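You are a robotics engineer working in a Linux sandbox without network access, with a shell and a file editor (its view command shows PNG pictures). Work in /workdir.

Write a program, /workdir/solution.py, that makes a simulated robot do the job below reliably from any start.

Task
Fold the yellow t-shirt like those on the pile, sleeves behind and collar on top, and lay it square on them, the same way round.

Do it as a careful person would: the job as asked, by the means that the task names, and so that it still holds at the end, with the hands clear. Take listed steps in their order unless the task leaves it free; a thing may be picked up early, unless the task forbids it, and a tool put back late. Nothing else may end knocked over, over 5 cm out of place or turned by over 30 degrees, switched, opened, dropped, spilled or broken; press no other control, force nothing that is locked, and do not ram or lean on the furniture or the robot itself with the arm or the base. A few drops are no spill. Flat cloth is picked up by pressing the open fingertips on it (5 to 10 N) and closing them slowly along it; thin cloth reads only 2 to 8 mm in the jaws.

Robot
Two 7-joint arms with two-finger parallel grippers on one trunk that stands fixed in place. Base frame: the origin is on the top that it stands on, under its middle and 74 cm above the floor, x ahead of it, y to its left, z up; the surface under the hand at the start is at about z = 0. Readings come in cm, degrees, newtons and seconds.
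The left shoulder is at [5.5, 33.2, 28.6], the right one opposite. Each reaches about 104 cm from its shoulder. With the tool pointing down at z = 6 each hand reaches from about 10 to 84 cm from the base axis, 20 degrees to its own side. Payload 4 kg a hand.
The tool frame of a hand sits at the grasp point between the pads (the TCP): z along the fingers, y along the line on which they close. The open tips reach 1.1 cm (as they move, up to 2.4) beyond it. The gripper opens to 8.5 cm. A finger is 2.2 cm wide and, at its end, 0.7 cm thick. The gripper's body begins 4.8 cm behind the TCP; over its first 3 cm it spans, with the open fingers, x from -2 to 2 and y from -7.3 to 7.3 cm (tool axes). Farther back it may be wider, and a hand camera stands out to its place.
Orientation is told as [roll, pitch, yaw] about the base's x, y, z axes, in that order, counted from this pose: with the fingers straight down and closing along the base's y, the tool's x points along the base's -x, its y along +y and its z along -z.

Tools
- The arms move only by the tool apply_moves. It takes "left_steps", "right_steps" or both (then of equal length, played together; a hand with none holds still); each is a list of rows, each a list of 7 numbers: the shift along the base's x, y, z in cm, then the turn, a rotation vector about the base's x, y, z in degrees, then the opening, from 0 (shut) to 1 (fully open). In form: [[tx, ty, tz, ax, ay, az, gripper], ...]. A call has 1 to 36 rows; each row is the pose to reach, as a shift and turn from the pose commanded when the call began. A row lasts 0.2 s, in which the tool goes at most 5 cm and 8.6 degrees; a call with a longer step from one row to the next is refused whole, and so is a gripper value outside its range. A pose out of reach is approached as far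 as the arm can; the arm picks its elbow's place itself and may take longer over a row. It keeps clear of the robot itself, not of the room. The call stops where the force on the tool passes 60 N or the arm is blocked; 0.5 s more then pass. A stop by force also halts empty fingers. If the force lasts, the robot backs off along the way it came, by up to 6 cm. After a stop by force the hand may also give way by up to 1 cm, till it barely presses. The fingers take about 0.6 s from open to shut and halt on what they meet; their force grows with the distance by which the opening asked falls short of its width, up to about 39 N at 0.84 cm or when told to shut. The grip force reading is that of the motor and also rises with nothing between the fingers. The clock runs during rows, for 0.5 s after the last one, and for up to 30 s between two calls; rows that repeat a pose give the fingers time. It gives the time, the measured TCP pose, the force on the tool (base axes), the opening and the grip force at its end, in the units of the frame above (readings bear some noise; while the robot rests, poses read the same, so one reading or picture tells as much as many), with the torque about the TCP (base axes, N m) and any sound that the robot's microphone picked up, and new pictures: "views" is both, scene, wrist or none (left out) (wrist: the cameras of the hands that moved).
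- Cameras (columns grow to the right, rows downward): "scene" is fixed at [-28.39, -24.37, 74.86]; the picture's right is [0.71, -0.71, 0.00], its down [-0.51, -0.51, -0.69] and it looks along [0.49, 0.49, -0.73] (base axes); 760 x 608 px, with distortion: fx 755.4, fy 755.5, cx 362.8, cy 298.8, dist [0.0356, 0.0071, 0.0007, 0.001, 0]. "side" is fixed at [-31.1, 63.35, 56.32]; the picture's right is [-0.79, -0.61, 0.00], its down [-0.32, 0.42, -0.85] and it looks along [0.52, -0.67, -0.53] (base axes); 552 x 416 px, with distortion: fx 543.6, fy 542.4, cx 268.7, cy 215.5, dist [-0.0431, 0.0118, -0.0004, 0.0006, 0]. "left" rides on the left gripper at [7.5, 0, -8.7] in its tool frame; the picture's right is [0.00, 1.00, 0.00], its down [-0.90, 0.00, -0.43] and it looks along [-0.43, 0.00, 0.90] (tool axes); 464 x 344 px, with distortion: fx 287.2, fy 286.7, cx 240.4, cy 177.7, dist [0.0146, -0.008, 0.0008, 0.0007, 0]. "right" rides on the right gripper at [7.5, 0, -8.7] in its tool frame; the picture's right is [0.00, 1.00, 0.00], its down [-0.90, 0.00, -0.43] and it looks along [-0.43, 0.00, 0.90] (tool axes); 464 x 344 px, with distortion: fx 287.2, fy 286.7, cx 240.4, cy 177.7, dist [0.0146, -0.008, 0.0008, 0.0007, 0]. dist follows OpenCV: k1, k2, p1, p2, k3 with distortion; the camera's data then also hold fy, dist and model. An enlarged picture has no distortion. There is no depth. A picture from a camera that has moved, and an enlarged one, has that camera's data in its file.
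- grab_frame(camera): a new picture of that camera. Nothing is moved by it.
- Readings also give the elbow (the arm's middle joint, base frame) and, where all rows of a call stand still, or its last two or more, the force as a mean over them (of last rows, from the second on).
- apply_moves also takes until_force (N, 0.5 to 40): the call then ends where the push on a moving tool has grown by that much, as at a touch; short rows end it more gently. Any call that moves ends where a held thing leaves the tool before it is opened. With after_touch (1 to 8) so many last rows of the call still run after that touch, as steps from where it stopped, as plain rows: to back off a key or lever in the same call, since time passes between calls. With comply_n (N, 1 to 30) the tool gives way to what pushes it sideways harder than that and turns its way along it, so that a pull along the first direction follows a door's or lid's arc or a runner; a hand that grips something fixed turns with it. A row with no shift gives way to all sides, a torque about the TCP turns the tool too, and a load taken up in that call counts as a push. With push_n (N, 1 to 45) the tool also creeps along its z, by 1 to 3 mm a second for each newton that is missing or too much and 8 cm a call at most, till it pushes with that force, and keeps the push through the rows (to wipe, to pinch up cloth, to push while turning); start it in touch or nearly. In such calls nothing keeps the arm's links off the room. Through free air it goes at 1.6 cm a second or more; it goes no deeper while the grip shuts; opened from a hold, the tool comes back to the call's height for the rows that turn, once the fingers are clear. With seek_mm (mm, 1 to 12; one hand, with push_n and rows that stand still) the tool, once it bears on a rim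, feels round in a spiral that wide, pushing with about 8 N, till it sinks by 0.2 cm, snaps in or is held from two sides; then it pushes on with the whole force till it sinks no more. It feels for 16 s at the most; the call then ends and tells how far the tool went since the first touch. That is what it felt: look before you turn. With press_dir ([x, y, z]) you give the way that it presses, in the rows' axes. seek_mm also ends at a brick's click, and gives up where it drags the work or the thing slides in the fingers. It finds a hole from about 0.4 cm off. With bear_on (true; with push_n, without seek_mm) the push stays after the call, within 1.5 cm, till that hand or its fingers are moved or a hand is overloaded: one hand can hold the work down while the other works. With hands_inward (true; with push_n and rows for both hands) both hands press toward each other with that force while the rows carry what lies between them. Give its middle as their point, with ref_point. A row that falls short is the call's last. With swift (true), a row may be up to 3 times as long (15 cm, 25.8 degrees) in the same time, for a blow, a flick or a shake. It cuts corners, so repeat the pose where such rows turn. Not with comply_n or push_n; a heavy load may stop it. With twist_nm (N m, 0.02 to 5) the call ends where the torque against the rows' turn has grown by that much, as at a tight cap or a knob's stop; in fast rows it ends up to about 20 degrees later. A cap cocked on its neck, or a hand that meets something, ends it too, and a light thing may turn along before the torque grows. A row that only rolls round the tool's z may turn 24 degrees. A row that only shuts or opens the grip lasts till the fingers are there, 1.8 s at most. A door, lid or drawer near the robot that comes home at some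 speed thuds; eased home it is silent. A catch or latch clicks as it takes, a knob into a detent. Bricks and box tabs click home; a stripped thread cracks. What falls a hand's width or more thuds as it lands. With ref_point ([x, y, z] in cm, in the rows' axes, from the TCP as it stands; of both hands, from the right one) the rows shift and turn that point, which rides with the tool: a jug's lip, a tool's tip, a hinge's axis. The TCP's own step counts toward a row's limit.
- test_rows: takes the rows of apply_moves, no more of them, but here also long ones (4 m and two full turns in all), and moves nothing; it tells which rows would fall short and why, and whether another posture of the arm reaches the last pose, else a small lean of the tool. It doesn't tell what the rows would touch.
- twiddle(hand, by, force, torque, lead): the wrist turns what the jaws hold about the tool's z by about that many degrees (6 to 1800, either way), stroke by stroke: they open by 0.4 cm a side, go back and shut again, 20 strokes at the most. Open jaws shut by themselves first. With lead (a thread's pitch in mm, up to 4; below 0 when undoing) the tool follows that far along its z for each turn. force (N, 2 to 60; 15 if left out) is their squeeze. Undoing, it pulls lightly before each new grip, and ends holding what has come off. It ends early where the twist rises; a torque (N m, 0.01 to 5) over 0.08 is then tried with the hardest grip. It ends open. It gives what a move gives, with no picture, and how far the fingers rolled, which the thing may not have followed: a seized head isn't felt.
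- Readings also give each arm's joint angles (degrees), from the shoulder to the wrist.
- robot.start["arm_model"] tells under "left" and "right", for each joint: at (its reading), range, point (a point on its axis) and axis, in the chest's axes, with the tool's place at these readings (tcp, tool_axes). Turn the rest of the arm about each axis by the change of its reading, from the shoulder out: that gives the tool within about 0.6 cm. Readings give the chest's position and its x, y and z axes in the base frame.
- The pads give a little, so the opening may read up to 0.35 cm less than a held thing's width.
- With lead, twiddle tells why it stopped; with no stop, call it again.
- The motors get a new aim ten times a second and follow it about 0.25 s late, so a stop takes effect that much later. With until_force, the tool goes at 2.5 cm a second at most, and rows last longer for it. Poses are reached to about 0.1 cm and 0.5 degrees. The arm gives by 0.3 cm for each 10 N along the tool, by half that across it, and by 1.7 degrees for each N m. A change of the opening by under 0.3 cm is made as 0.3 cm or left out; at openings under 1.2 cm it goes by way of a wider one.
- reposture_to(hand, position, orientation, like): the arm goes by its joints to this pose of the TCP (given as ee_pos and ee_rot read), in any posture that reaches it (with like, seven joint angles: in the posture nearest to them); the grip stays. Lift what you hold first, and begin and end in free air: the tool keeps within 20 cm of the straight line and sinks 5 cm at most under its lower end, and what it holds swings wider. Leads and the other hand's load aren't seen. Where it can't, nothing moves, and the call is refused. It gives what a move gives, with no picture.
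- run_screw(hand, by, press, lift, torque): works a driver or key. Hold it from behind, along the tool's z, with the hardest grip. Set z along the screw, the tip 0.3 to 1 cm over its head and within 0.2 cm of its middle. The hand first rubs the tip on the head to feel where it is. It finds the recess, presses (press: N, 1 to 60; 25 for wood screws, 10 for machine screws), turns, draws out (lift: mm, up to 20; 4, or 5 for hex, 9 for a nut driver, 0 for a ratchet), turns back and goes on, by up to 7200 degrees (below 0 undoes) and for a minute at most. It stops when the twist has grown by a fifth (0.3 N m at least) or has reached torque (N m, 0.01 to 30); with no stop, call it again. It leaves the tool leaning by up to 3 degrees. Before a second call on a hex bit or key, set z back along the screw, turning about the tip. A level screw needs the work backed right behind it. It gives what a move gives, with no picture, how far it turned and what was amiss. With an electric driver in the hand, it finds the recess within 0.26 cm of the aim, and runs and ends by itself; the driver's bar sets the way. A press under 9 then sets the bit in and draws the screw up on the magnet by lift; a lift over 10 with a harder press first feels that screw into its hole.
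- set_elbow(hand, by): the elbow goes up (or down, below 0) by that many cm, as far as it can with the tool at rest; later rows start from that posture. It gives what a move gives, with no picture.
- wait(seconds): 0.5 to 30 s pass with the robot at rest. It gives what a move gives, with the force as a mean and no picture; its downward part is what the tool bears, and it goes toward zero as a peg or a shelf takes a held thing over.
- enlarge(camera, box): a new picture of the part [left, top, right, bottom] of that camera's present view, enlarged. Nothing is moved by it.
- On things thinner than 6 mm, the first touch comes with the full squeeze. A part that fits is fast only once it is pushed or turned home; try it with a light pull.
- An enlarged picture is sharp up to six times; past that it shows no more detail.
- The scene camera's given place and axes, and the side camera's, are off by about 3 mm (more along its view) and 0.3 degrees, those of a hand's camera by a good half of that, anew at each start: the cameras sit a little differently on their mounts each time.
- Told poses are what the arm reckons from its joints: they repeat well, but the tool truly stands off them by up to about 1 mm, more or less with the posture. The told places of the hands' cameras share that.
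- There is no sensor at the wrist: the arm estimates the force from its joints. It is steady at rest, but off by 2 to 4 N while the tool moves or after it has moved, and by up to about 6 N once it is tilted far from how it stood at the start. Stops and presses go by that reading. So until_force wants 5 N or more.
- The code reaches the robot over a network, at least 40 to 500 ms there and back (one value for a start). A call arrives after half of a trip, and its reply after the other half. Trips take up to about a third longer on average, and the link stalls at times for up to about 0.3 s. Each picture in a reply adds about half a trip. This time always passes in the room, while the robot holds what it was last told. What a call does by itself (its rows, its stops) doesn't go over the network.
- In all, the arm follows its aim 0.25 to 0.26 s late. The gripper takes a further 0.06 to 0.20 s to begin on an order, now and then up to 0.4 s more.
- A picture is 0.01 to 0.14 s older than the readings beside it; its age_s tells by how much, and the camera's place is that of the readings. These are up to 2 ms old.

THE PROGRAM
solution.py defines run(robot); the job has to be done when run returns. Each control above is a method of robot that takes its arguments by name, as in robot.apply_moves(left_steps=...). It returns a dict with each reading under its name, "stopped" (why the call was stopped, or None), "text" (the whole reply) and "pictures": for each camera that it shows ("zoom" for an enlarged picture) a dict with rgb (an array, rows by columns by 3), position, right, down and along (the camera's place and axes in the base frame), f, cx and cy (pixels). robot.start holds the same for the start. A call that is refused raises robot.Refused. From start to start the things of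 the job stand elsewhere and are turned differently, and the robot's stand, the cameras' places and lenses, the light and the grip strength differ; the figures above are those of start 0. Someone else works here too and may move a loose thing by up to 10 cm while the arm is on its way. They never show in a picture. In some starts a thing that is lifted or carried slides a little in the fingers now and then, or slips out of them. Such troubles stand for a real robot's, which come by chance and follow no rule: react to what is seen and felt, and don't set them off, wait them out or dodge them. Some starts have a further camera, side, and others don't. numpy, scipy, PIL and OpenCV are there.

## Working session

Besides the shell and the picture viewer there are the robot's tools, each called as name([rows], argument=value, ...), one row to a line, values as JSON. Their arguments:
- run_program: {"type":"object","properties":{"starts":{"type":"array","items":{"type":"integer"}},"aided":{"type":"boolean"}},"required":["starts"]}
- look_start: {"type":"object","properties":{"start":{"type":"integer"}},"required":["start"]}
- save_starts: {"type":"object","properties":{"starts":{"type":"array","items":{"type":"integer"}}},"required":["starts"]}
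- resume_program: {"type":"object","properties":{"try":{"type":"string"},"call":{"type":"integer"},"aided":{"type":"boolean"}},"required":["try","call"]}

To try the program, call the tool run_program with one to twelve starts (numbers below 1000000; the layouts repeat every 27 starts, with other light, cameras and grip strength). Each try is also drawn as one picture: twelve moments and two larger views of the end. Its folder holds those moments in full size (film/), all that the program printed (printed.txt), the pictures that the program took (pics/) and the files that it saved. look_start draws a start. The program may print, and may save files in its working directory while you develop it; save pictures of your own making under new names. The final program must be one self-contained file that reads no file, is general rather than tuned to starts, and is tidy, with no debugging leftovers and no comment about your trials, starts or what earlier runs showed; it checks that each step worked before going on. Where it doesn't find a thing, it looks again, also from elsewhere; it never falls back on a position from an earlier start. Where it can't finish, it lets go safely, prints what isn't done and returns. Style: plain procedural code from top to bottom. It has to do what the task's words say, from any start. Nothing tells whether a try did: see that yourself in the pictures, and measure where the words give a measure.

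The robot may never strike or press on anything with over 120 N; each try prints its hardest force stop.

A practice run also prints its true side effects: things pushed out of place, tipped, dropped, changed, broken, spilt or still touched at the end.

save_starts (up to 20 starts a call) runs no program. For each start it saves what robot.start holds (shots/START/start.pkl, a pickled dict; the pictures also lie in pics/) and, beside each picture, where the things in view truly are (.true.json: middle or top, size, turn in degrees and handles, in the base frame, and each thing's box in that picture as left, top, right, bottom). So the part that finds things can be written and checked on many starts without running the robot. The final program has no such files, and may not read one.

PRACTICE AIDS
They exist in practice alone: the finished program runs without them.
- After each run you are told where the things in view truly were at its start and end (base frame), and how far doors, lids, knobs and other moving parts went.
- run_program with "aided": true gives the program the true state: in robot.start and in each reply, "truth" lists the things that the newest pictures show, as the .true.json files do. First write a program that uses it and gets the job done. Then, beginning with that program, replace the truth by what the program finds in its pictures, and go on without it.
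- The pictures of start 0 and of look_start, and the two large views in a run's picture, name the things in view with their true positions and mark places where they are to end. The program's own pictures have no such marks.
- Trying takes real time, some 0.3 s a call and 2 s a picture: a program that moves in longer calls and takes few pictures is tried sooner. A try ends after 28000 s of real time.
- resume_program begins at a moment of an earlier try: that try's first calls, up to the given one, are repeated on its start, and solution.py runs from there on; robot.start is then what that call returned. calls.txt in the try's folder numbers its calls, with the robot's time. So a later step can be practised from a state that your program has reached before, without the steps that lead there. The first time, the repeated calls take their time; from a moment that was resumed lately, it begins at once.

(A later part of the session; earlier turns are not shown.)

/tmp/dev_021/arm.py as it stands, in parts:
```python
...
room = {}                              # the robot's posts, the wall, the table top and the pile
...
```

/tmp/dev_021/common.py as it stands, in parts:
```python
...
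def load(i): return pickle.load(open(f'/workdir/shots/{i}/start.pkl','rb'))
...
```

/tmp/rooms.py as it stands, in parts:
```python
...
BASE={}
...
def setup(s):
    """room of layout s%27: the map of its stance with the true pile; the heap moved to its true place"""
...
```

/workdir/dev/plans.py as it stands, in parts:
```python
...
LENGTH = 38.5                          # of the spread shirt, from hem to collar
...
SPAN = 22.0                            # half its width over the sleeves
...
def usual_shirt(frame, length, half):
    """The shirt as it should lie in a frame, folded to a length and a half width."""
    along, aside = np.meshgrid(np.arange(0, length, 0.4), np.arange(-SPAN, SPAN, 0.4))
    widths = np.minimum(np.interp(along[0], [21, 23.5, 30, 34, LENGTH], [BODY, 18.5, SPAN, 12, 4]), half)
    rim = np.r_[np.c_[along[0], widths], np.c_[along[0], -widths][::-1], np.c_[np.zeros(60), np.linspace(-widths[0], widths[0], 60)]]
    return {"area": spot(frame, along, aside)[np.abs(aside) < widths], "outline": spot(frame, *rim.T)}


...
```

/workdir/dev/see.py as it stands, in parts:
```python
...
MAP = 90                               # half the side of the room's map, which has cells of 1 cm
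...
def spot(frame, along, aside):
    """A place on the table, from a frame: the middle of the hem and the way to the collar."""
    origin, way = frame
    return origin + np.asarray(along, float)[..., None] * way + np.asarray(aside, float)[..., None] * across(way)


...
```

```bash
cd /workdir; ls runs | tail -5; ls runs/*022* | head -30; cat dev/brief.py dev/states.py; python dev/brief.py 022 'TROUBLE|CRASH|RESULT|STOP|laid|place|carried' 596 612 616 606 | cut -c1-220
```

```text
022_start612
022_start613
022_start616
022_start617
022_start618
runs/022_start594:
calls.txt
film
film.png
log.txt
pics
printed.txt
solution.py
state01.pkl
state02.pkl
state03.pkl
state04.pkl
state05.pkl
state06.pkl
state07.pkl
state08.pkl
state09.pkl
state10.pkl

runs/022_start596:
calls.txt
film
film.png
log.txt
pics
printed.txt
solution.py
state01.pkl
state02.pkl
state03.pkl
import sys,glob,re
ds=sorted(glob.glob('/workdir/runs/'+sys.argv[1]+'_start*'),key=lambda d:int(d.split('start')[-1])%27)
pat=sys.argv[2] if len(sys.argv)>2 and sys.argv[2] else r'place|slide plan|===|laid|size|stack|RESULT|TROUBLE|CRASH|carried False|reach |plan 1000'
for d in ds:
    s=d.split('start')[-1]
    if sys.argv[3:] and s not in sys.argv[3:]: continue
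    L=open(d+'/log.txt').read().split('\n'); T=[l for l in L if l.startswith('[')]
    print('#',s,int(s)%27,T[-1].split(']')[0]+']',' | '.join(re.sub(r'\s+',' ',re.sub(r' \{.*','',l.split('] ',1)[1])).strip().replace('[ ','[').replace('. ',' ').replace('.]',']') for l in T if re.match(pat,l.split('] ',1)[1]) or re.search('size',l.split('] ',1)[1][:12]) and 'size' in pat))
import sys,glob,re,pickle; sys.path.insert(0,'/workdir/dev')
from see import *
# each kept look of a run as a top view, collar way up:  run slice size px per_row [starts]
sel=eval('np.s_['+sys.argv[2]+']'); S=float(sys.argv[3]); px=int(sys.argv[4]); per=int(sys.argv[5]); rows=[]
ds=sorted(glob.glob('/workdir/runs/'+sys.argv[1]+'_start*'),key=lambda d:int(d.split('start')[-1])%27)
if sys.argv[6:]: ds=[d for d in ds if d.split('start')[-1] in sys.argv[6:]]
for d in ds:
    fs=sorted(glob.glob(d+'/state*.pkl')); o=[]
    for f in (fs[sel] if isinstance(sel,slice) else [fs[i] for i in np.atleast_1d(sel) if -len(fs)<=i<len(fs)]):
        tag,sh,rm,Y,more=pickle.load(open(f,'rb')); room.update(rm); a=sh['way']; b=across(a); c=(sh['area'].min(0)+sh['area'].max(0))/2; p=rm['pile']
        if off_pile(c)<0: c=p['middle']
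        g=np.linspace(S/2,-S/2,px); pl=c+g[:,None,None]*a+g[None,:,None]*b
        uv=project(sh['pictures'][0],at_height(pl,(off_pile(c)<0)*p['top']+sh['height']))[0].astype(np.float32); v=cv2.remap(sh['pictures'][0]['rgb'],uv,None,cv2.INTER_LINEAR).astype(float)
        v=np.clip(v*(215/max(1,np.percentile(v.max(2),95))),0,255).astype(np.uint8)
        to=lambda q:(np.stack([(q-c)@b,(q-c)@a],-1)*-px/S+px/2).astype(np.int32)
        cv2.polylines(v,[to(spot((p['middle'],p['way']),np.array([1,1,-1,-1])*p['size'][0]/2,np.array([1,-1,-1,1])*p['size'][1]/2))],True,(255,0,255),1)
        cv2.putText(v,d.split('start')[-1]+' '+f[-6:-4],(3,14),0,0.5,(255,0,0),1); o.append(v)
    if o: rows.append(o)
n=max(map(len,rows)); z=np.zeros((px,px,3),np.uint8); rows=[np.hstack(r+[z]*(n-len(r))) for r in rows]
while len(rows)%per: rows.append(0*rows[0])
cv2.imwrite('/workdir/dev/v.png',np.vstack([np.hstack(rows[k:k+per]) for k in range(0,len(rows),per)])[...,::-1])
# 596 2 [2937s t=701.1] place [23 -3] 60 [20, 23, 8, 22, 17] | carried False 5 6 | laid 28.9 28.4 print 0.28 | carried False 1 6 | laid 20.2 19.6 print 0.7600000000000001 | carried False 0 6 | laid 21.6 18.3 print 0.1200
# 606 12 [3454s t=840.7] place [27 1] -142 [7, 8, 43, 4, 17] | carried True 6 6 | laid 26.8 43.4 print 2.0000000000000004 | carried True 10 10 | carried True 3 3 | carried True 3 3 | carried True 6 6 | carried True 6 6 |
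# 612 18 [3612s t=705.2] place [-19 -21] -38 [13, 24, 11, 18, 16] | carried True 6 6 | laid 25.8 36.1 print 0.32000000000000006 | carried True 6 6 | laid 27.4 42.0 print 0.28 | carried True 10 10 | carried True 3 3 | car
# 616 22 [1742s t=393.8] place [-13 -25] -30 [67, 38, 43, 21, 28] | carried True 6 6 | laid 26.8 43.7 print 0.08000000000000002 | carried True 10 10 | TROUBLE the hands can't reach
```

```bash
cd /workdir; python dev/brief.py 022 'place|slide plan|===|laid|size|stack|RESULT|TROUBLE|CRASH|carried False|reach |plan |cuff' 596 612 616 606 | cut -c1-2600; grep -n -A6 -B12 'STOP' runs/022_start596/log.txt | cut -c1-230 | head -70; cat runs/022_start616/printed.txt | tail
```

```text
# 596 2 [2937s t=701.1] plan 0.1 | place [23 -3] 60 [20, 23, 8, 22, 17] | cuff score 0.7 | cuff score 0.7 | reach 1000.0 | cuff score 0.7 | cuff score 0.7 | cuff score 0.7 | cuff score 0.7 | cuff score 0.7 | cuff score 0.7 | cuff score 0.7 | cuff score 0.7 | cuff score 0.7 | cuff score 0.7 | cuff score 0.7 | cuff score 0.7 | cuff score 0.7 | cuff score 0.7 | cuff score 0.7 | slide plan 17.3 2.3 [13 -13 0] [31 7 -165] 2.0 | plan 0.9 | cuff score 0.75 | reach 16.0 | === lay | cuff score 0.75 | plan 16.0 | plan 16.8 | plan 18.3 | plan 20.0 | carried False 5 6 | laid 28.9 28.4 print 0.28 | cuff score 0.26 | cuff score 0.3 | reach 46.6 | cuff score 0.3 | cuff score 0.3 | cuff score 0.3 | cuff score 0.3 | cuff score 0.3 | cuff score 0.3 | cuff score 0.3 | cuff score 0.3 | cuff score 0.3 | cuff score 0.3 | cuff score 0.3 | cuff score 0.3 | cuff score 0.3 | cuff score 0.3 | cuff score 0.3 | cuff score 0.3 | cuff score 0.3 | slide plan 19.9 1.5 [25 -4 0] [27 8 -15] 1.7 | plan 0.3 | cuff score 0.31 | reach 21.6 | === lay | cuff score 0.31 | plan 21.6 | plan 21.7 | carried False 1 6 | laid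 20.2 19.6 print 0.7600000000000001 | cuff score 0.02 | cuff score 0.03 | reach 18.0 | cuff score 0.03 | cuff score 0.03 | cuff score 0.03 | cuff score 0.03 | cuff score 0.03 | cuff score 0.03 | cuff score 0.03 | cuff score 0.03 | cuff score 0.03 | cuff score 0.03 | cuff score 0.03 | cuff score 0.03 | cuff score 0.03 | cuff score 0.03 | cuff score 0.03 | cuff score 0.03 | cuff score 0.03 | cuff score 0.03 | cuff score 0.03 | cuff score 0.03 | slide plan 22.5 4.4 [33 -9 0] [31 9 0] -2.9 | plan 1.1 | cuff score 0.24 | reach 20.3 | === lay | cuff score 0.24 | plan 20.3 | carried False 0 6 | laid 21.6 18.3 print 0.12000000000000002 | cuff score 0.17 | cuff score -0.01 | reach 20.6 | cuff score -0.01 | cuff score -0.01 | cuff score -0.01 | cuff score -0.01 | cuff score -0.01 | cuff score -0.01 | cuff score -0.01 | cuff score -0.01 | cuff score -0.01 | cuff score -0.01 | cuff score -0.01 | cuff score -0.01 | cuff score -0.01 | cuff score -0.01 | cuff score -0.01 | cuff score -0.01 | slide plan 18.1 0.6 [31 9 0] [27 5 -15] 4.7 | plan 0.2 | cuff score 0.1 | reach 18.6 | === lay | cuff score 0.1 | plan 18.6 | plan 19.8 | carried False 0 6 | laid 22.2 19.8 print 0.16000000000000003 | TROUBLE the shirt isn't laid out
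# 606 12 [3454s t=840.7] plan 0.3 | place [27 1] -142 [7, 8, 43, 4, 17] | cuff score 0.83 | cuff score 0.83 | reach 1000.0 | cuff score 0.83 | cuff score 0.83 | cuff score 0.83 | cuff score 0.83 | cuff score 0.83 | cuff score 0.83 | cuff score 0.83 | cuff score 0.83 | cuff score 0.83 | cuff score 0.83 | cuff score 0.83 | cuff score 0.83 | slide plan 10.6 4.3 [12 -14 0] [28 6 0] 1.2 | plan 0.3 | cuff score 0.69 | reach 6.7 | === lay | cuff score 0.69 | plan 6.7 | laid 26.8 43.4 print 2.0000000000000004 | === spread [6.3 0.4] -2 | plan 11.8 | spread size [31.8 43.5] [29.8 29.6 32 26.8 25 ] False | === pull 7.6 | plan 7.1 | spread size [36.8 39.7] [33.1 33.8 36.7 34.3 33.7] True | === pull 1.7 | plan 15.4 | spread size [39.5 38.9] [37.5 38.5 39.5 37.5 37.4] False | === side 1 [9.3 8.1] | plan 25.1 | === side -1 [9.4 9.1] | plan 21.7 | === side -1 [9.4 9.1] | plan 2.4 | reach 11.4 | === half [37.2 20 ] [11.9 16 18.2 18.5 19.7 19.9 19.9 19.7 18.9 19.8 20 ] | plan 11.4 | carried False 0 6 | stack [36.4 20.5] | reach 11.1 | === half [36.4 20.5] [11.2 16.7 19.4 19.1 19.3 19.3 19.1 18.8 20.4 20.9 19.5] | plan 11.1 | stack [17.4 22.9] | reach 1000.0 | slide plan 19.6 14.6 [18 -14 0] [28 2 -15] -4.5 | plan 0.6 | reach 10.7 | === transfer [17.8 24.3] | plan 13.5 | RESULT [1.1 -2.5 4.2 1.7] 1 [18.7 24.6] | === transfer [18.7 24.6] | plan 3.3 | RESULT [-0.2 -1.2 2.3 3.9] 1 [18.5 24.6] | TROUBLE the folded shirt isn't square on the pile
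# 612 18 [3612s t=705.2] plan 1.3 | place [-19 -21] -38 [13, 24, 11, 18, 16] | cuff score 0.71 | cuff score 0.71 | reach 1000.0 | cuff score 0.71 | cuff score 0.71 | cuff score 0.71 | cuff score 0.71 | cuff score 0.71 | cuff score 0.71 | cuff score 0.71 | cuff score 0.71 | cuff score 0.71 | cuff score 0.71 | cuff score 0.71 | cuff score 0.71 | cuff score 0.71 | cuff score 0.71 | cuff score 0.71 | cuff score 0.71 | cuff score 0.71 | cuff score 0.71 | cuff score 0.71 | cuff score 0.71 | cuff score 0.71 | cuff score 0.71 | cuff score 0.71 | cuff score 0.71 | cuff score 0.71 | slide plan 27.7 4.0 [-6 -15 0] [-24 -17 -75] 3.1 | plan 1.5 | cuff score 0.74 | reach 24.6 | === lay | cuff score 0.74 | plan 24.6 | laid 25.8 36.1 print 0.32000000000000006 | reach 1000.0 | slide plan 25.3 3.6 [-13 -21 0] [-33 -21 30] 3.3 | plan 2.6 | reach 22.2 | === lay | plan 22.2 | laid 27.4 42.0 print 0.28 | === spread [9.4 0.7] -8 | plan 40.2 | spread size [35.1 36.8] [32.8 34.1 32.4 32.7 31.4] True | === pull 2.4 | plan 28.8 | spread size [36.4 38.6] [34.6 35.8 32.3 33.6 32.6] False | === side 1 [9.3 8.1] | plan 32.0 | === side -1 [9.6 7.9] | plan 13.4 | reach 49.6 | slide plan 20.0 1.3 [-10 -21 0] [-26 -21 -90] 0.3 | plan 3.2 | reach 23.6 | === half [32.3 24.1] [15.8 16.4 16.6 16.6 16.2 17.2 19.1 19.3 19 15.3 5 ] | plan 23.6 | stack [18.6 18.8] | reach 1000.0 | slide plan 12.4 6.0 [-24 -31 0] [-28 5 75] 2.6 | plan 2.8 | reach 7.1 | === transfer [19.1 18.8] | TROUBLE too slow
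# 616 22 [1742s t=393.8] plan 0.6 | place [-13 -25] -30 [67, 38, 43, 21, 28] | cuff score 0.72 | cuff score 0.72 | reach 1000.0 | cuff score 0.72 | cuff score 0.72 | cuff score 0.72 | cuff score 0.72 | cuff score 0.72 | cuff score 0.72 | cuff score 0.72 | cuff score 0.72 | cuff score 0.72 | cuff score 0.72 | cuff score 0.72 | cuff score 0.72 | cuff score 0.72 | cuff score 0.72 | cuff score 0.72 | cuff score 0.72 | cuff score 0.72 | cuff score 0.72 | cuff score 0.72 | cuff score 0.72 | cuff score 0.72 | cuff score 0.72 | cuff score 0.72 | cuff score 0.72 | cuff score 0.72 | cuff score 0.72 | cuff score 0.72 | cuff score 0.72 | cuff score 0.72 | cuff score 0.72 | cuff score 0.72 | cuff score 0.72 | cuff score 0.72 | cuff score 0.72 | cuff score 0.72 | cuff score 0.72 | cuff score 0.72 | cuff score 0.72 | slide plan 37.6 6.6 [14 -13 0] [-22 -7 -45] 1.7 | plan 1.9 | cuff score 0.62 | reach 31.1 | cuff score 0.62 | cuff score 0.62 | cuff score 0.62 | cuff score 0.62 | cuff score 0.62 | cuff score 0.62 | cuff score 0.62 | cuff score 0.62 | cuff score 0.62 | cuff score 0.62 | cuff score 0.62 | cuff score 0.62 | cuff score 0.62 | cuff score 0.62 | cuff score 0.62 | cuff score 0.62 | cuff score 0.62 | cuff score 0.62 | cuff score 0.62 | cuff score 0.62 | cuff score 0.62 | cuff score 0.62 | cuff score 0.62 | cuff score 0.62 | cuff score 0.62 | cuff score 0.62 | cuff score 0.62 | cuff score 0.62 | cuff score 0.62 | cuff score 0.62 | cuff score 0.62 | cuff score 0.62 | cuff score 0.62 | cuff score 0.62 | slide plan 35.3 4.6 [-21 -7 0] [-23 -11 0] 5.6 | plan 0.4 | cuff score 0.65 | reach 31.9 | === lay | cuff score 0.65 | plan 31.9 | laid 26.8 43.7 print 0.08000000000000002 | === spread [5.9 -0.8] 0 | plan 70.6 | spread size [32.3 41.3] [32.2 31.8 31.8 31.5 31 ] False | === pull 4.2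 | plan 1000.0 | TROUBLE the hands can't reach
67-     left [-11.98, 48.81, 41.68] [-17.4, -6.3, 27.1] F [0.5, -1.1, 0.2] open 3.15 [164, 11, -70, 85, 7, 110, -80]
68-[129s t=117.5] hop right [37, -22, 3, 125, 18, 57, -41] 
69-[129s t=117.5] look right 0.8 
70-[132s t=119.1] move True 
71-     right [31.89, -25.02, 32.57] [-0.2, 25.4, 179.9] F [0.4, 0.0, 0.3] open 8.51 [38, -22, 4, 125, 18, 57, -42]
72-[134s t=121.2] move True 
73-     right [31.89, -25.02, 32.55] [-0.2, 25.4, 179.9] F [0.5, 0.0, 0.2] open 3.18 [38, -22, 4, 125, 18, 57, -42]
74-[135s t=121.2] plan 0.1 {'right': ([42.0, -21.9, 6.0], [0.0, 0.0, -1.0], 0)} 
75-[138s t=124.5] hop right [17, 21, 0, 113, 0, 47, -52] 
76-[139s t=124.5] test every row is in reach 
77-[141s t=126.5] move True 
78-     right [42.03, -21.91, 8.16] [0.1, 0.0, 145.2] F [0.1, -0.9, 0.2] open 6.81 [17, 29, 0, 118, 0, 34, -52]
79:[143s t=128.7] move False STOP stopped in row 4 (right hand): the force on the tool changed by as much as was asked; the commanded pose now lies on the
80-     right [42.02, -21.94, 5.69] [0.0, 0.0, 145.2] F [0.9, 1.1, -0.1] open 6.81 [17, 32, 0, 119, 0, 29, -52]
81-[146s t=130.8] move True 
82-     right [42.02, -21.97, 12.53] [-0.2, 0.2, 144.8] F [1.3, 0.5, 0.4] open 3.11 [17, 24, 1, 115, 0, 41, -52]
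83-[147s t=130.8] pile [ 42.  -21.9] 55.0 [20.  17.7] 3.99 ([41.9, -21.6, 3.0], 56.0) 
84-[831s t=130.8] place [23. -3.] 60 [20, 23, 8, 22, 17] 
85-[868s t=165.6] hop left [120, 3, -1, 138, 0, 38, -90] 
--
108-[892s t=177.9] cuff score 0.7 
109-[892s t=177.9] cuff score 0.7 
110-[892s t=177.9] cuff score 0.7 
111-[892s t=177.9] cuff score 0.7 
112-[893s t=177.9] cuff score 0.7 
113-[893s t=177.9] slide plan 17.3 2.3 [ 13. -13.   0.] [  31.    7. -165.] 2.0 
114-[893s t=177.9] plan 0.9 {'left': ([12.7, -13.2, 1.0], [0.0, 0.0, -1.0], 150)} 
115-[906s t=189.6] hop left [99, 35, 27, 99, -19, 51, -124] 
116-[908s t=189.6] test every row is in reach 
117-[913s t=191.8] move True 
118-     left [12.69, -13.18, 8.2] [0.1, 0.2, -119.9] F [0.6, -1.2, 0.7] open 6.85 [98, 38, 25, 101, -22, 46, -123]
119-     own [[6.7, -19.7, 0.2], [15.9, -20.2, 1.5], [22.4, -16.4, 1.1], [3.7, -6.8, 0.1]] neck [23.1, -8.9, 1.4] open 0.24 top 6.0
120:[1024s t=195.2] move False STOP stopped in row 7 (left hand): the force on the tool changed by as much as was asked; the commanded pose now lies on the 
121-     left [12.7, -13.28, 2.94] [0.2, 0.1, -119.9] F [-0.6, -0.1, 4.3] open 6.88 [96, 44, 22, 103, -25, 38, -120]
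122-     own [[6.7, -19.8, 0.2], [15.4, -20.4, 0.4], [22.2, -17.0, 0.5], [3.7, -6.8, 0.1]] neck [23.1, -9.2, 1.7] open 0.23 top 4.9
123-[1234s t=201.2] move True 
124-     left [30.69, 6.6, 2.94] [0.0, -9.8, 74.9] F [-0.3, 1.2, -0.5] open 6.85 [40, 40, -20, 116, 34, 37, 20]
125-     own [[23.3, 17.7, 0.2], [24.8, 10.9, 0.5], [20.1, 2.4, 0.6], [41.2, 6.5, 0.1]] neck [25.1, -4.8, 1.9] open 0.25 top 5.1
126-[1285s t=203.6] move True 
--
261-[1841s t=367.8] cuff score 0.3 
262-[1841s t=367.8] cuff score 0.3 
263-[1842s t=367.8] cuff score 0.3 
264-[1842s t=367.8] cuff score 0.3 
265-[1842s t=367.8] cuff score 0.3 
266-[1843s t=367.8] cuff score 0.3 
267-[1843s t=367.8] slide plan 19.9 1.5 [25. -4.  0.] [ 27.   8. -15.] 1.7 
268-[1843s t=367.8] plan 0.3 {'right': ([24.8, -4.1, 1.0], [0.0, 0.0, -1.0], 0)} 
269-[1855s t=380.9] hop right [56, 21, 0, 121, 0, 38, 33] 
270-[1857s t=380.9] test every row is in reach 
271-[1858s t=383.1] move True 
272-     right [24.84, -4.16, 8.16] [0.1, 0.1, -90.0] F [-0.6, -0.3, -0.1] open 6.88 [55, 26, -2, 124, 2, 30, 31]
273:[1906s t=386.8] move False STOP stopped in row 7 (right hand): the force on the tool changed by as much as was asked; the commanded pose now lies on the
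274-     right [24.88, -4.1, 2.63] [0.1, 0.1, -90.0] F [1.4, -0.6, 4.1] open 6.7 [55, 35, -2, 126, 3, 19, 31]
275-     own [[29.6, -19.3, 0.2], [7.8, -1.5, 0.8], [23.8, 7.6, 2.5], [41.2, 5.4, 0.9]] neck [24.5, -2.1, 1.2] open 0.44 top 4.6
276-[1933s t=389.0] move True 
277-     right [26.8, 7.83, 2.64] [-0.1, -0.3, -104.8] F [-0.2, -2.5, 4.7] open 6.7 [65, 42, 3, 104, -3, 34, 15]
278-     own [[27.4, -8.1, 0.2], [9.0, 11.8, 0.2], [28.4, 19.5, 2.4], [45.1, 12.0, 1.0]] neck [26.9, 9.8, 1.1] open 0.45 top 4.5
279-[1949s t=391.5] move True 
--
300-[1976s t=423.9] hop left [84, 19, 5, 134, 10, 46, -162] 
301-[1982s t=432.4] hop right [48, 30, 0, 105, 0, 44, -153] 
302-[1982s t=432.4] test every row is in reach 
303-[1984s t=432.4] moved? 0.0 0.08000000000000002 177.12000000000003 
304-[1988s t=435.5] move True 
305-     left [13.57, 15.49, 2.73] [0.0, 19.8, -104.6] F [-0.8, 0.1, 9.1] open 3.15 [90, 35, 14, 138, 2, 25, -154]
306-     right [34.93, -0.84, 2.5] [0.4, 0.0, 75.1] F [0.1, -0.2, 3.9] open 3.15 [49, 40, 2, 109, -3, 31, -150]
307-     own [[27.4, -8.1, 0.2], [9.0, 11.9, 0.2], [28.5, 19.8, 2.1], [45.2, 12.1, 0.9]] neck [26.9, 9.9, 1.3] open 0.45 top 5.1
308-[2138s t=441.4] move True 
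309-     left [13.63, 15.4, 2.81] [0.1, 19.7, -104.7] F [1.7, -0.5, 8.6] open 0.48 [90, 35, 14, 138, 2, 25, -154]
Not done: the hands can't reach
```

```bash
cd /workdir; python dev/states.py 022 ':7' 60 250 1 596 606 612 616 613
```

```text
(no output)
```

View /workdir/dev/v.png

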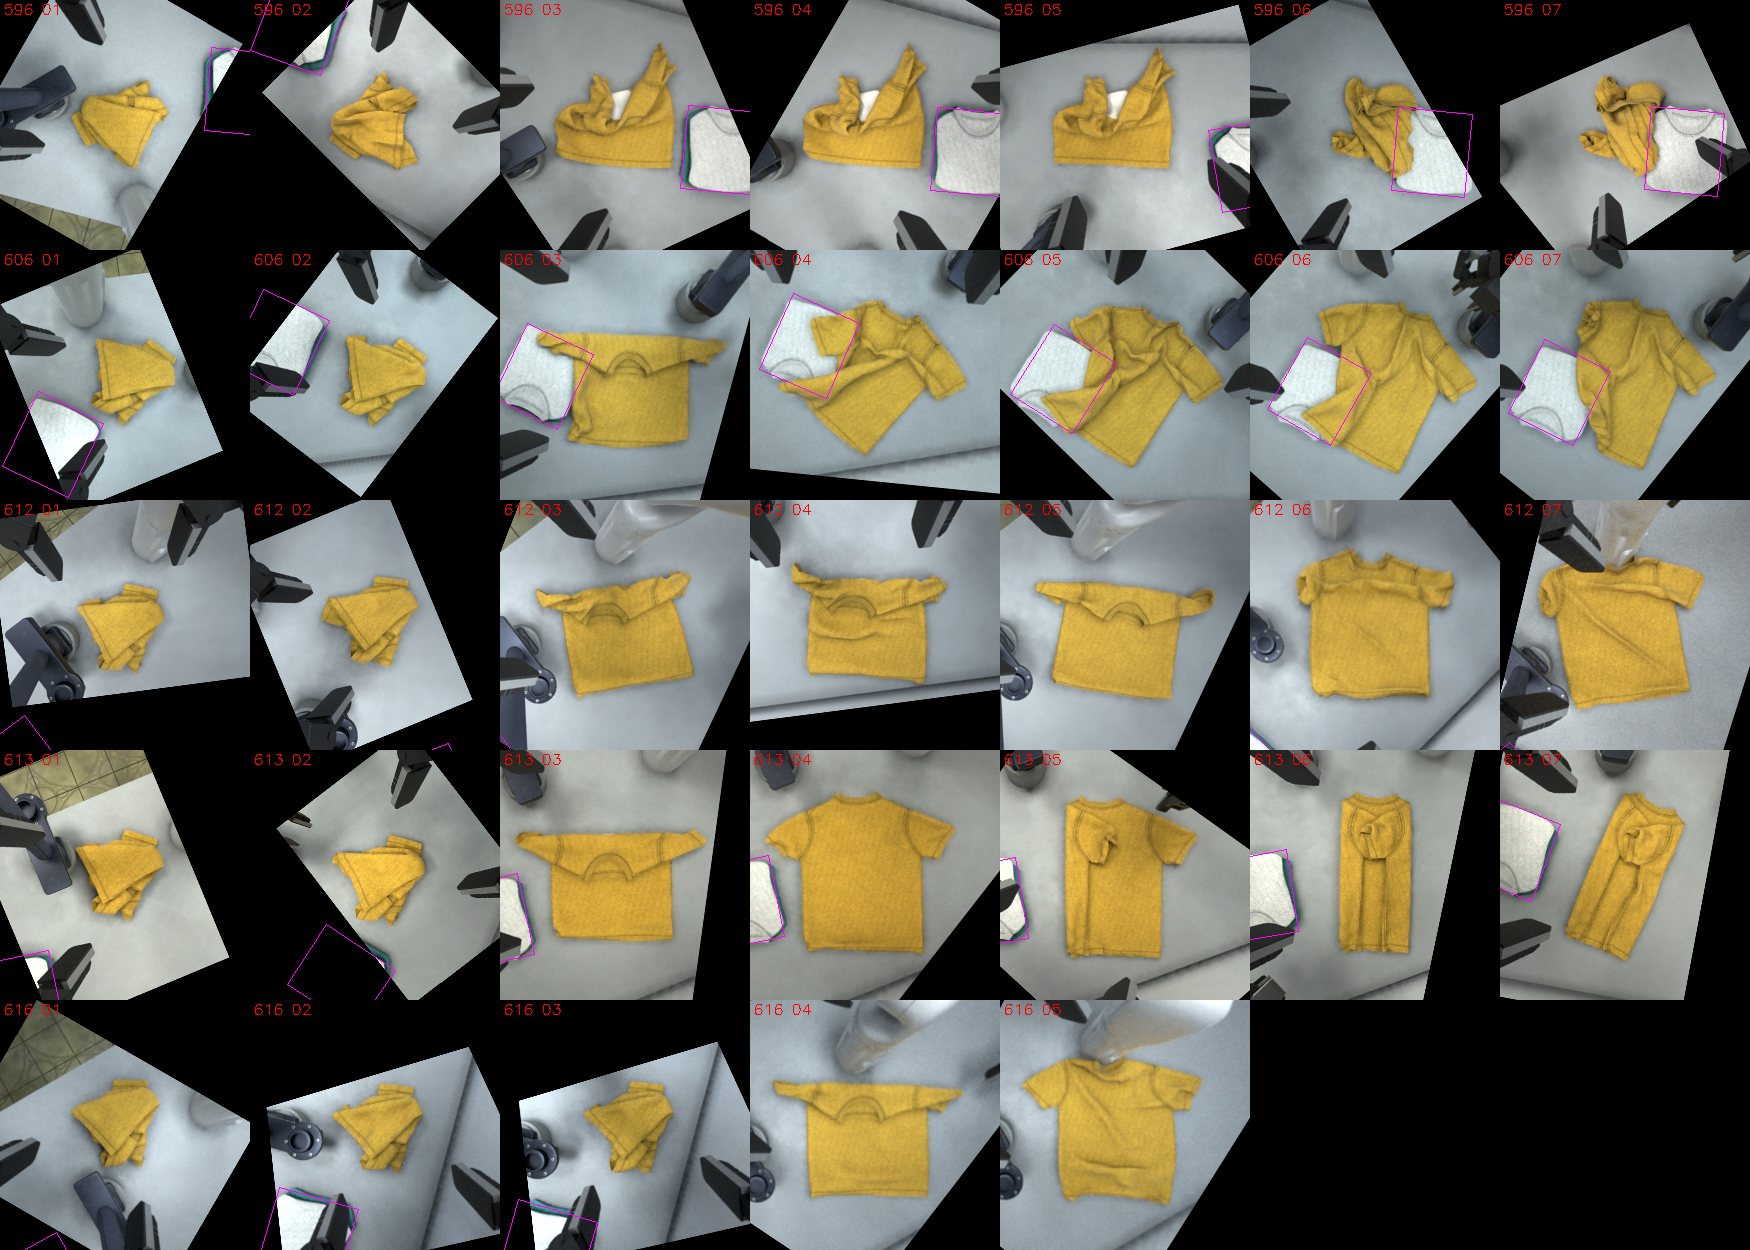

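```bash
cd /workdir; grep -v 'cuff score' runs/022_start596/log.txt | sed -n '/=== lay/,/laid/p' | cut -c1-260 | head -70
```

```text
[1313s t=224.1] === lay 
[1313s t=224.1] plan 16.0 {'left': ([20.7, 2.1, 0.1], [0.0, 0.0, -1.0], 0), 'right': ([41.8, 7.0, 0.1], [-0.02, 0.17, -0.98], 150)} 
[1317s t=227.9] hop right [92, 3, -1, 138, 0, 38, -90] 
[1322s t=230.6] hop right [134, 5, -1, 137, 0, 39, -90] 
[1323s t=232.3] hop right [135, 14, -1, 124, 0, 42, -90] 
[1328s t=235.7] hop left [64, 22, 0, 122, 0, 36, 94] 
[1330s t=238.3] hop right [134, -10, -1, 121, 0, 69, -89] 
[1334s t=241.8] hop right [78, -13, 0, 97, 0, 96, -89] 
[1337s t=244.2] hop right [50, -13, 0, 97, 0, 96, -89] 
[1339s t=246.1] hop right [37, 0, 0, 86, 0, 94, -90] 
[1343s t=249.7] hop right [40, 38, -5, 91, -7, 45, -122] 
[1345s t=249.7] test left hand would fall short: row 9, 10 (row 9: the arm would meet the robot's body; short by 16.7 cm and 22.0 degrees; another posture of the arm reaches the last pose) 
[1345s t=249.7] plan 16.8 {'left': ([20.7, 2.1, 0.1], [0.0, 0.0, -1.0], 30), 'right': ([41.8, 7.0, 0.1], [-0.02, 0.17, -0.98], 150)} 
[1349s t=253.3] hop left [64, 22, 0, 122, 0, 36, 64] 
[1351s t=255.7] hop right [25, 42, -30, 91, 17, 46, -141] 
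[1355s t=255.7] test left hand would fall short: row 9, 10 (row 9: the arm would meet the robot's body; short by 16.2 cm and 21.0 degrees; another posture of the arm reaches the last pose) 
[1355s t=255.7] plan 18.3 {'right': ([20.7, 2.1, 0.1], [0.0, 0.0, -1.0], 0), 'left': ([41.8, 7.0, 0.1], [-0.02, 0.17, -0.98], 150)} 
[1360s t=260.6] hop right [9, 27, 0, 103, 0, 50, -90] 
[1363s t=263.1] hop right [9, 43, 0, 73, 0, 65, -90] 
[1366s t=265.5] hop left [43, 36, 4, 95, 5, 56, 40] 
[1370s t=268.9] hop right [23, 14, -1, 124, 0, 42, -90] 
[1373s t=271.4] hop right [51, 14, -1, 124, 0, 42, -90] 
[1378s t=275.0] hop right [61, 18, 0, 128, 0, 34, -40] 
[1380s t=276.8] hop right [67, 25, 0, 115, 0, 40, -46] 
[1382s t=276.8] test right hand would fall short: row 9, 10 (row 9: the arm would meet the robot's body; short by 17.2 cm and 23.0 degrees; another posture of the arm reaches the last pose) 
[1383s t=276.8] plan 20.0 {'left': ([20.7, 2.1, 0.1], [0.0, 0.0, -1.0], 0), 'right': ([41.8, 7.0, 0.1], [0.07, 0.16, -0.98], 120)} 
[1385s t=279.6] hop right [60, 19, -2, 127, 1, 34, -41] 
[1388s t=283.1] hop right [51, 14, -1, 124, 0, 42, -90] 
[1389s t=284.9] hop right [37, 14, -1, 124, 0, 42, -90] 
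[1391s t=287.2] hop right [9, 27, 0, 103, 0, 50, -90] 
[1398s t=292.0] hop left [87, 23, 30, 123, -18, 38, 113] 
[1403s t=296.4] hop right [44, 36, -3, 95, -3, 39, -157] 
[1405s t=296.4] test left hand would fall short: row 9, 10 (row 9: the arm would meet the robot's body; short by 17.7 cm and 23.0 degrees; another posture of the arm reaches the last pose) 
[1407s t=296.4] moved? 0.0 0.08000000000000002 233.32000000000005 
[1430s t=299.9] move True 
     left [20.71, 1.98, 2.72] [-0.9, -0.1, 21.2] F [0.3, -1.3, 10.8] open 2.92 [77, 35, 18, 127, -29, 21, 123]
     right [41.75, 6.68, 2.72] [0.1, -10.0, 67.0] F [0.1, -1.1, 5.0] open 3.15 [45, 45, -1, 99, -6, 28, -153]
     own [[23.3, 17.7, 0.2], [24.5, 10.7, 0.6], [20.2, 2.4, 0.1], [41.1, 6.4, 0.1]] neck [25.0, -4.7, 1.7] open 0.26 top 5.3
[1483s t=302.5] move True 
     left [20.77, 1.88, 2.79] [-0.6, 0.0, 21.1] F [0.4, -1.6, 10.0] open 0.3 [77, 35, 18, 127, -29, 21, 123]
     right [41.7, 6.74, 2.79] [0.2, -10.0, 67.0] F [-0.9, 0.3, 4.7] open 0.22 [45, 45, -1, 98, -6, 28, -153]
     own [[24.2, 17.6, 0.2], [25.5, 10.7, 0.5], [19.8, 1.8, 0.1], [42.0, 6.1, 0.1]] neck [24.7, -4.2, 2.0] open 0.25 top 5.2
[1565s t=307.6] move False 
     left [-0.62, -2.42, 26.95] [26.9, 17.9, 25.6] F [1.5, 0.6, 0.4] open 0.22 [101, 25, 29, 94, -31, 92, 94]
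     right [37.08, -22.64, 24.79] [0.1, -10.2, 67.1] F [-0.2, 0.7, 0.5] open 0.22 [18, 3, 8, 117, -11, 56, -117]
     SHORT ["left hand out of reach, approached as far as the arm can: row 20 (row 20: the arm would meet the robot's body; short by 2.7 cm and 3.0 degrees)"]
     own [[27.0, -20.1, 0.2], [4.9, -5.2, 0.2], [-2.7, -1.9, 24.6], [36.7, -23.0, 21.6]] neck [15.8, -13.4, 16.4] open 0.22 top 26.5
[1578s t=308.8] move False 
     left [-0.62, -2.44, 26.94] [26.9, 17.8, 25.6] F [1.7, 0.4, 0.3] open 0.22 [101, 25, 29, 94, -31, 92, 94]
     right [37.85, -21.42, 22.95] [0.1, -10.1, 67.0] F [-0.6, 1.7, 1.1] open 0.22 [19, 5, 8, 118, -12, 52, -118]
     SHORT ["left hand out of reach, approached as far as the arm can: row 1 (row 1: the arm would meet the robot's body; short by 3.0 cm and 4.0 degrees)"]
     own [[26.7, -19.9, 0.2], [4.9, -5.2, 0.1], [-2.7, -1.9, 24.6], [37.4, -21.7, 19.8]] neck [16.0, -12.6, 15.6] open 0.23 top 26.4
[1591s t=309.9] move False 
     left [-0.62, -2.44, 26.94] [26.9, 17.8, 25.6] F [1.8, 0.4, 0.3] open 0.22 [101, 25, 29, 94, -31, 92, 94]
     right [38.35, -20.36, 21.4] [0.2, -10.1, 67.1] F [-2.7, 1.5, 0.4] open 0.22 [20, 8, 7, 118, -12, 49, -119]
     SHORT ["left hand out of reach, approached as far as the arm can: row 1 (row 1: the arm would meet the robot's body; short by 3.0 cm and 4.0 degrees)"]
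     own [[26.5, -19.8, 0.2], [4.9, -5.2, 0.1], [-2.7, -1.9, 24.6], [37.9, -20.6, 18.3]] neck [16.0, -12.2, 15.1] open 0.23 top 26.4
[1607s t=311.0] move False 
     left [-0.61, -2.44, 26.94] [26.9, 17.8, 25.6] F [2.2, 0.5, 0.1] open 0.22 [101, 25, 29, 94, -31, 92, 94]
     right [39.32, -18.7, 19.74] [0.2, -10.1, 67.1] F [-1.2, 1.1, 0.7] open 0.22 [21, 11, 6, 118, -13, 46, -120]
     SHORT ["left hand out of reach, approached as far as the arm can: row 1 (row 1: the arm would meet the robot's body; short by 3.2 cm and 0.0 degrees)"]
     own [[26.4, -19.7, 0.2], [4.9, -5.2, 0.1], [-2.7, -1.9, 24.6], [38.8, -19.0, 16.7]] neck [16.4, -11.3, 14.6] open 0.24 top 26.4
[1623s t=312.2] move False 
     left [-0.6, -2.44, 26.93] [26.9, 17.8, 25.6] F [2.4, 0.3, -0.1] open 0.22 [101, 25, 29, 94, -31, 92, 94]
     right [39.63, -18.24, 18.86] [-0.1, -10.0, 67.1] F [-2.2, 0.8, 0.5] open 0.22 [22, 12, 6, 118, -13, 44, -120]
     SHORT ["left hand out of reach, approached as far as the arm can: row 1 (row 1: the arm would meet the robot's body; short by 3.0 cm and 4.0 degrees)"]
     own [[26.4, -19.6, 0.2], [4.9, -5.2, 0.1], [-2.7, -1.9, 24.6], [39.1, -18.5, 15.8]] neck [16.5, -10.9, 14.3] open 0.24 top 26.4
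[1694s t=317.7] move True 
     left [20.64, 2.1, 3.8] [0.0, 0.2, 21.4] F [-1.6, 0.4, 10.1] open 0.22 [79, 34, 20, 126, -29, 24, 123]
     right [41.68, 6.61, 3.6] [-0.3, -10.0, 67.2] F [0.6, -0.5, 1.0] open 0.22 [45, 44, -1, 99, -5, 28, -154]
```

```bash
cd /workdir; cat /tmp/rooms.py /tmp/c1.py /tmp/dry.py; ls /tmp/*.py | tr '\n' ' '
```

```text
import sys,glob,pickle,re,os; sys.path.insert(0,'/workdir/dev'); os.chdir('/tmp')
from plans import *; from fake import Fake; from walls import *; import common
BASE={}
for l in (0,1,3,8,14,16,17,21,24): BASE[l]=27
for l in (2,4,6,9,11,12,13,15,20,26): BASE[l]=29
for l in (5,7,10,19,25): BASE[l]=34
BASE.update({18:45,22:49,23:50})
def setup(s):
    """room of layout s%27: the map of its stance with the true pile; the heap moved to its true place"""
    l=s%27; b=BASE[l]; now.clear(); now['missed']=[]; room.clear()
    rb=Fake(l); now['robot']=rb; now['reply']=rb.start
    r,sh=pickle.load(open(f'/tmp/room{b}.pkl','rb')); room.update(r); read_arms(rb.start)
    if l not in (18,22,23):
        T=common.truth(l); T0=common.truth(b%27); w=T['folded white t-shirt']
        room['pile']=dict(room['pile'],middle=np.array(w['centre'][:2]),way=toward(w['yaw']+90.))
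        y,y0=T['yellow t-shirt'],T0['yellow t-shirt']; d=lambda y:heading(np.array(y['neck'][:2])-y['own_corners'][0][:2])
        sh=dict(sh,**{k:moved(sh[k],np.r_[y['centre'][:2],d(y)-d(y0)],np.array(y0['centre'][:2])) for k in ('area','outline')})
    return sh
from rooms import *
import time
for s in map(int,sys.argv[1:]):
    setup(s); t=time.time(); f=f'/tmp/reach{BASE[s%27]}.pkl'
    if not os.path.exists(f): chart_reach(); pickle.dump((now['left']['reach'],now['right']['reach']),open(f,'wb'))
    now['left']['reach'],now['right']['reach']=pickle.load(open(f,'rb')); t1=time.time()
    try: fr=choose_frame()
    except Trouble: fr=None
    D=sorted(now['dbg'],key=lambda x:x[1]); P,G,sq=now['guess']
    print(s,'t %.0f %.0f'%(t1-t,time.time()-t1),len(P),'ok',sum(d[1]<NEVER for d in D),[(d[0].tolist(),round(d[1]),round(sq(d[0])),[i for i,e in enumerate(now['dbg']) if e is d][0]) for d in D[:2]],fr and [round(easiest(g)[0]) for g in usual_steps(fr)],flush=True)
    if fr: pickle.dump(fr,open(f'/workdir/frames/fr{s%27}.pkl','wb'))
import sys,os,time; sys.path.insert(0,'/tmp')
from rooms import *
import job
def shape(frame,half,h):
    poly=np.array(half+[(a,-t) for a,t in half[::-1]],float); P=spot(frame,poly[:,0],poly[:,1]); c=P.mean(0)
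    g=np.arange(-40,40,CELL); pl=np.stack(np.meshgrid(g,g,indexing='ij'),-1)+c; m=cv2.fillPoly(np.zeros(pl.shape[:2],np.uint8),[((P-pl[0,0])/CELL)[:,::-1].round().astype(np.int32)],1)
    ct=max(cv2.findContours(m,cv2.RETR_EXTERNAL,cv2.CHAIN_APPROX_NONE)[0],key=len)[:,0]
    return dict(area=pl[m>0],outline=evenly(pl[ct[:,1],ct[:,0]]),height=h,print=np.zeros((0,2)),hidden=[],way=frame[1],pictures=[])
TT=[(0,13.8),(21,14.5),(23.5,18.5),(30,22),(34.5,12),(38,5),(37,0.1)]
for s in map(int,sys.argv[1:]):
    heap=setup(s); os.makedirs(f'/tmp/d_start{s}',exist_ok=True); os.chdir(f'/tmp/d_start{s}'); open('log.txt','w'); t0=time.time()
    W={'shirt':dict(heap,way=toward(0),pictures=[]),'n':0}
    now['left']['reach'],now['right']['reach']=pickle.load(open(f'/tmp/reach{BASE[s%27]}.pkl','rb')); W['place']=pickle.load(open(f'/workdir/frames/fr{s%27}.pkl','rb')); cf=None
    def fs(expected,way,h,used=()):
        c=expected.mean(0); job.look_at(job.ring(c,np.linalg.norm(expected-c,axis=1).max()),45); return dict(W['shirt'],way=way)
    def carry(ch,shirt,real=W.setdefault('c',getattr(job,'_c',job.carry))):
        grips=ch[0][1]; real(ch,shirt); W['n']+=1; n=W['n']; pl=W['place']
        if n==1: W['shirt']=shape((spot(pl,6,0),pl[1]),[(0,14),(18,14.5),(23,21),(26.5,22.5),(26.5,0.1)],.5)
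        if n==2: W['shirt']=shape(pl,TT,.5)
        if n==3:
            sd=np.sign(within(pl,grips[0]['path'][0,:2])[1]); sh=W['shirt']; k=sd*within(pl,sh['area'])[1]<8.8; o=sh['outline']; a,t=within(pl,o)
            W['shirt']=dict(sh,area=sh['area'][k],outline=evenly(spot(pl,a,sd*np.minimum(sd*t,8.8))))
        if n==4: W['shirt']=shape(pl,[(0,8.3),(36,8.8),(38.5,5),(37,0.1)],.5)
        if n==5: f=frame_of(shirt); W['shirt']=shape((spot(f,19,0),f[1]),[(0,8.8),(17,8.8),(19.5,5),(18,0.1)],.5)
        if n==6: p=room['pile']; W['shirt']=shape((p['middle']-9.7*p['way'],p['way']),[(0,8.8),(17,8.8),(19.5,5),(18,0.1)],.5)
        return True
    def po(grip,force,real=getattr(job,'_p',job.press_on)):
        real(grip,force); W['shirt']=slid(W['shirt'],np.r_[grip['path'][-1,:2],grip['spin'][-1]])
    if not hasattr(job,'_c'): job._c,job._p=job.carry,job.press_on
    job.carry,job.press_on,job.find_shirt,job.choose_frame=carry,po,fs,lambda:W['place']
    job.read_arms=lambda s:0; job.survey=lambda:(np.zeros(2),0); job.find_pile=lambda g:0; job.chart_reach=lambda:0; job.has_moved=lambda *a:False
    job.run(now['robot'])
    L=open('log.txt').read().split('\n'); print(s,s%27,'%.0fs'%(time.time()-t0),len([l for l in L if '] hop' in l]),'hops',L[-2][:200] if 'TROUBLE' in L[-2] else '' if 'CRASH' not in ''.join(L) else '\n'.join(L[-12:]))
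    print('    ',' | '.join(re.sub(r' \{.*','',l.split('] ',1)[1]).strip() for l in L if re.search(r'\] (slide plan|plan|NO WAY|RESULT)',l)),flush=True)
/tmp/c1.py /tmp/c2.py /tmp/c3.py /tmp/c4.py /tmp/c5.py /tmp/dry.py /tmp/ed.py /tmp/h1.py /tmp/job_keep.py /tmp/m1.py /tmp/m2.py /tmp/m3.py /tmp/mt.py /tmp/p1.py /tmp/p2.py /tmp/p3.py /tmp/pa.py /tmp/pf.py /tmp/probe_tail.py /tmp/q1.py /tmp/q2.py /tmp/rooms.py /tmp/s1.py /tmp/t3b.py /tmp/tf.py /tmp/tf2.py /tmp/tf3.py 
```

```bash
cd /workdir; cat > /tmp/m4.py <<'E'
from rooms import *
o=[]
for l in map(int,sys.argv[1:]):
    sh=setup(l); K=3; im=np.full((180*K,180*K,3),60,np.uint8)
    to=lambda q:np.stack([(MAP-np.asarray(q)[...,1])*K,(MAP-np.asarray(q)[...,0])*K],-1).astype(np.int32)
    fr=cv2.resize((room['free']>0).astype(np.uint8)[::-1,::-1],None,fx=K,fy=K,interpolation=cv2.INTER_NEAREST)>0; im[fr]=200
    L,R=pickle.load(open(f'/tmp/reach{BASE[l]}.pkl','rb'))
    both=cv2.resize(np.maximum(L,R)[::-1,::-1,0].astype(np.float32),(180*K,180*K))
    im[fr&(both<10)]=(200,235,200); im[fr&(both<3)]=(170,250,170)
    p=room['pile']; cv2.fillPoly(im,[to(spot((p['middle'],p['way']),np.array([1,1,-1,-1])*p['size'][0]/2,np.array([1,-1,-1,1])*p['size'][1]/2))],(255,255,255)); cv2.circle(im,tuple(to(p['middle']+7*p['way']).tolist()),6,(0,0,0),1)
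    cv2.polylines(im,[to(sh['outline'])],True,(0,160,220),1)
    for q in room['posts']:
        if q[2]<35: cv2.circle(im,tuple(to(q[:2]).tolist()),int(q[3]*K),(90,0,0),1)
    f=pickle.load(open(f'/workdir/frames/fr{l}.pkl','rb')); cv2.polylines(im,[to(usual_shirt((spot(f,1.5,0),f[1]),LENGTH,SPAN)['outline'])],True,(0,0,255),1)
    cv2.putText(im,str(l),(5,20),0,0.7,(255,255,255),2); o.append(im[30*K:150*K+30,10*K:170*K][:, :]); cv2.putText(o[-1],str(l),(5,20),0,0.7,(255,255,255),2)
while len(o)%4: o.append(0*o[0])
cv2.imwrite('/workdir/dev/v.png',np.vstack([np.hstack(o[k:k+4]) for k in range(0,len(o),4)]))
E
cd /tmp; export OMP_NUM_THREADS=1 OPENBLAS_NUM_THREADS=1; python m4.py 0 16 24 5 2 6 12 13 18 22 23 26
```

```text
(no output)
```

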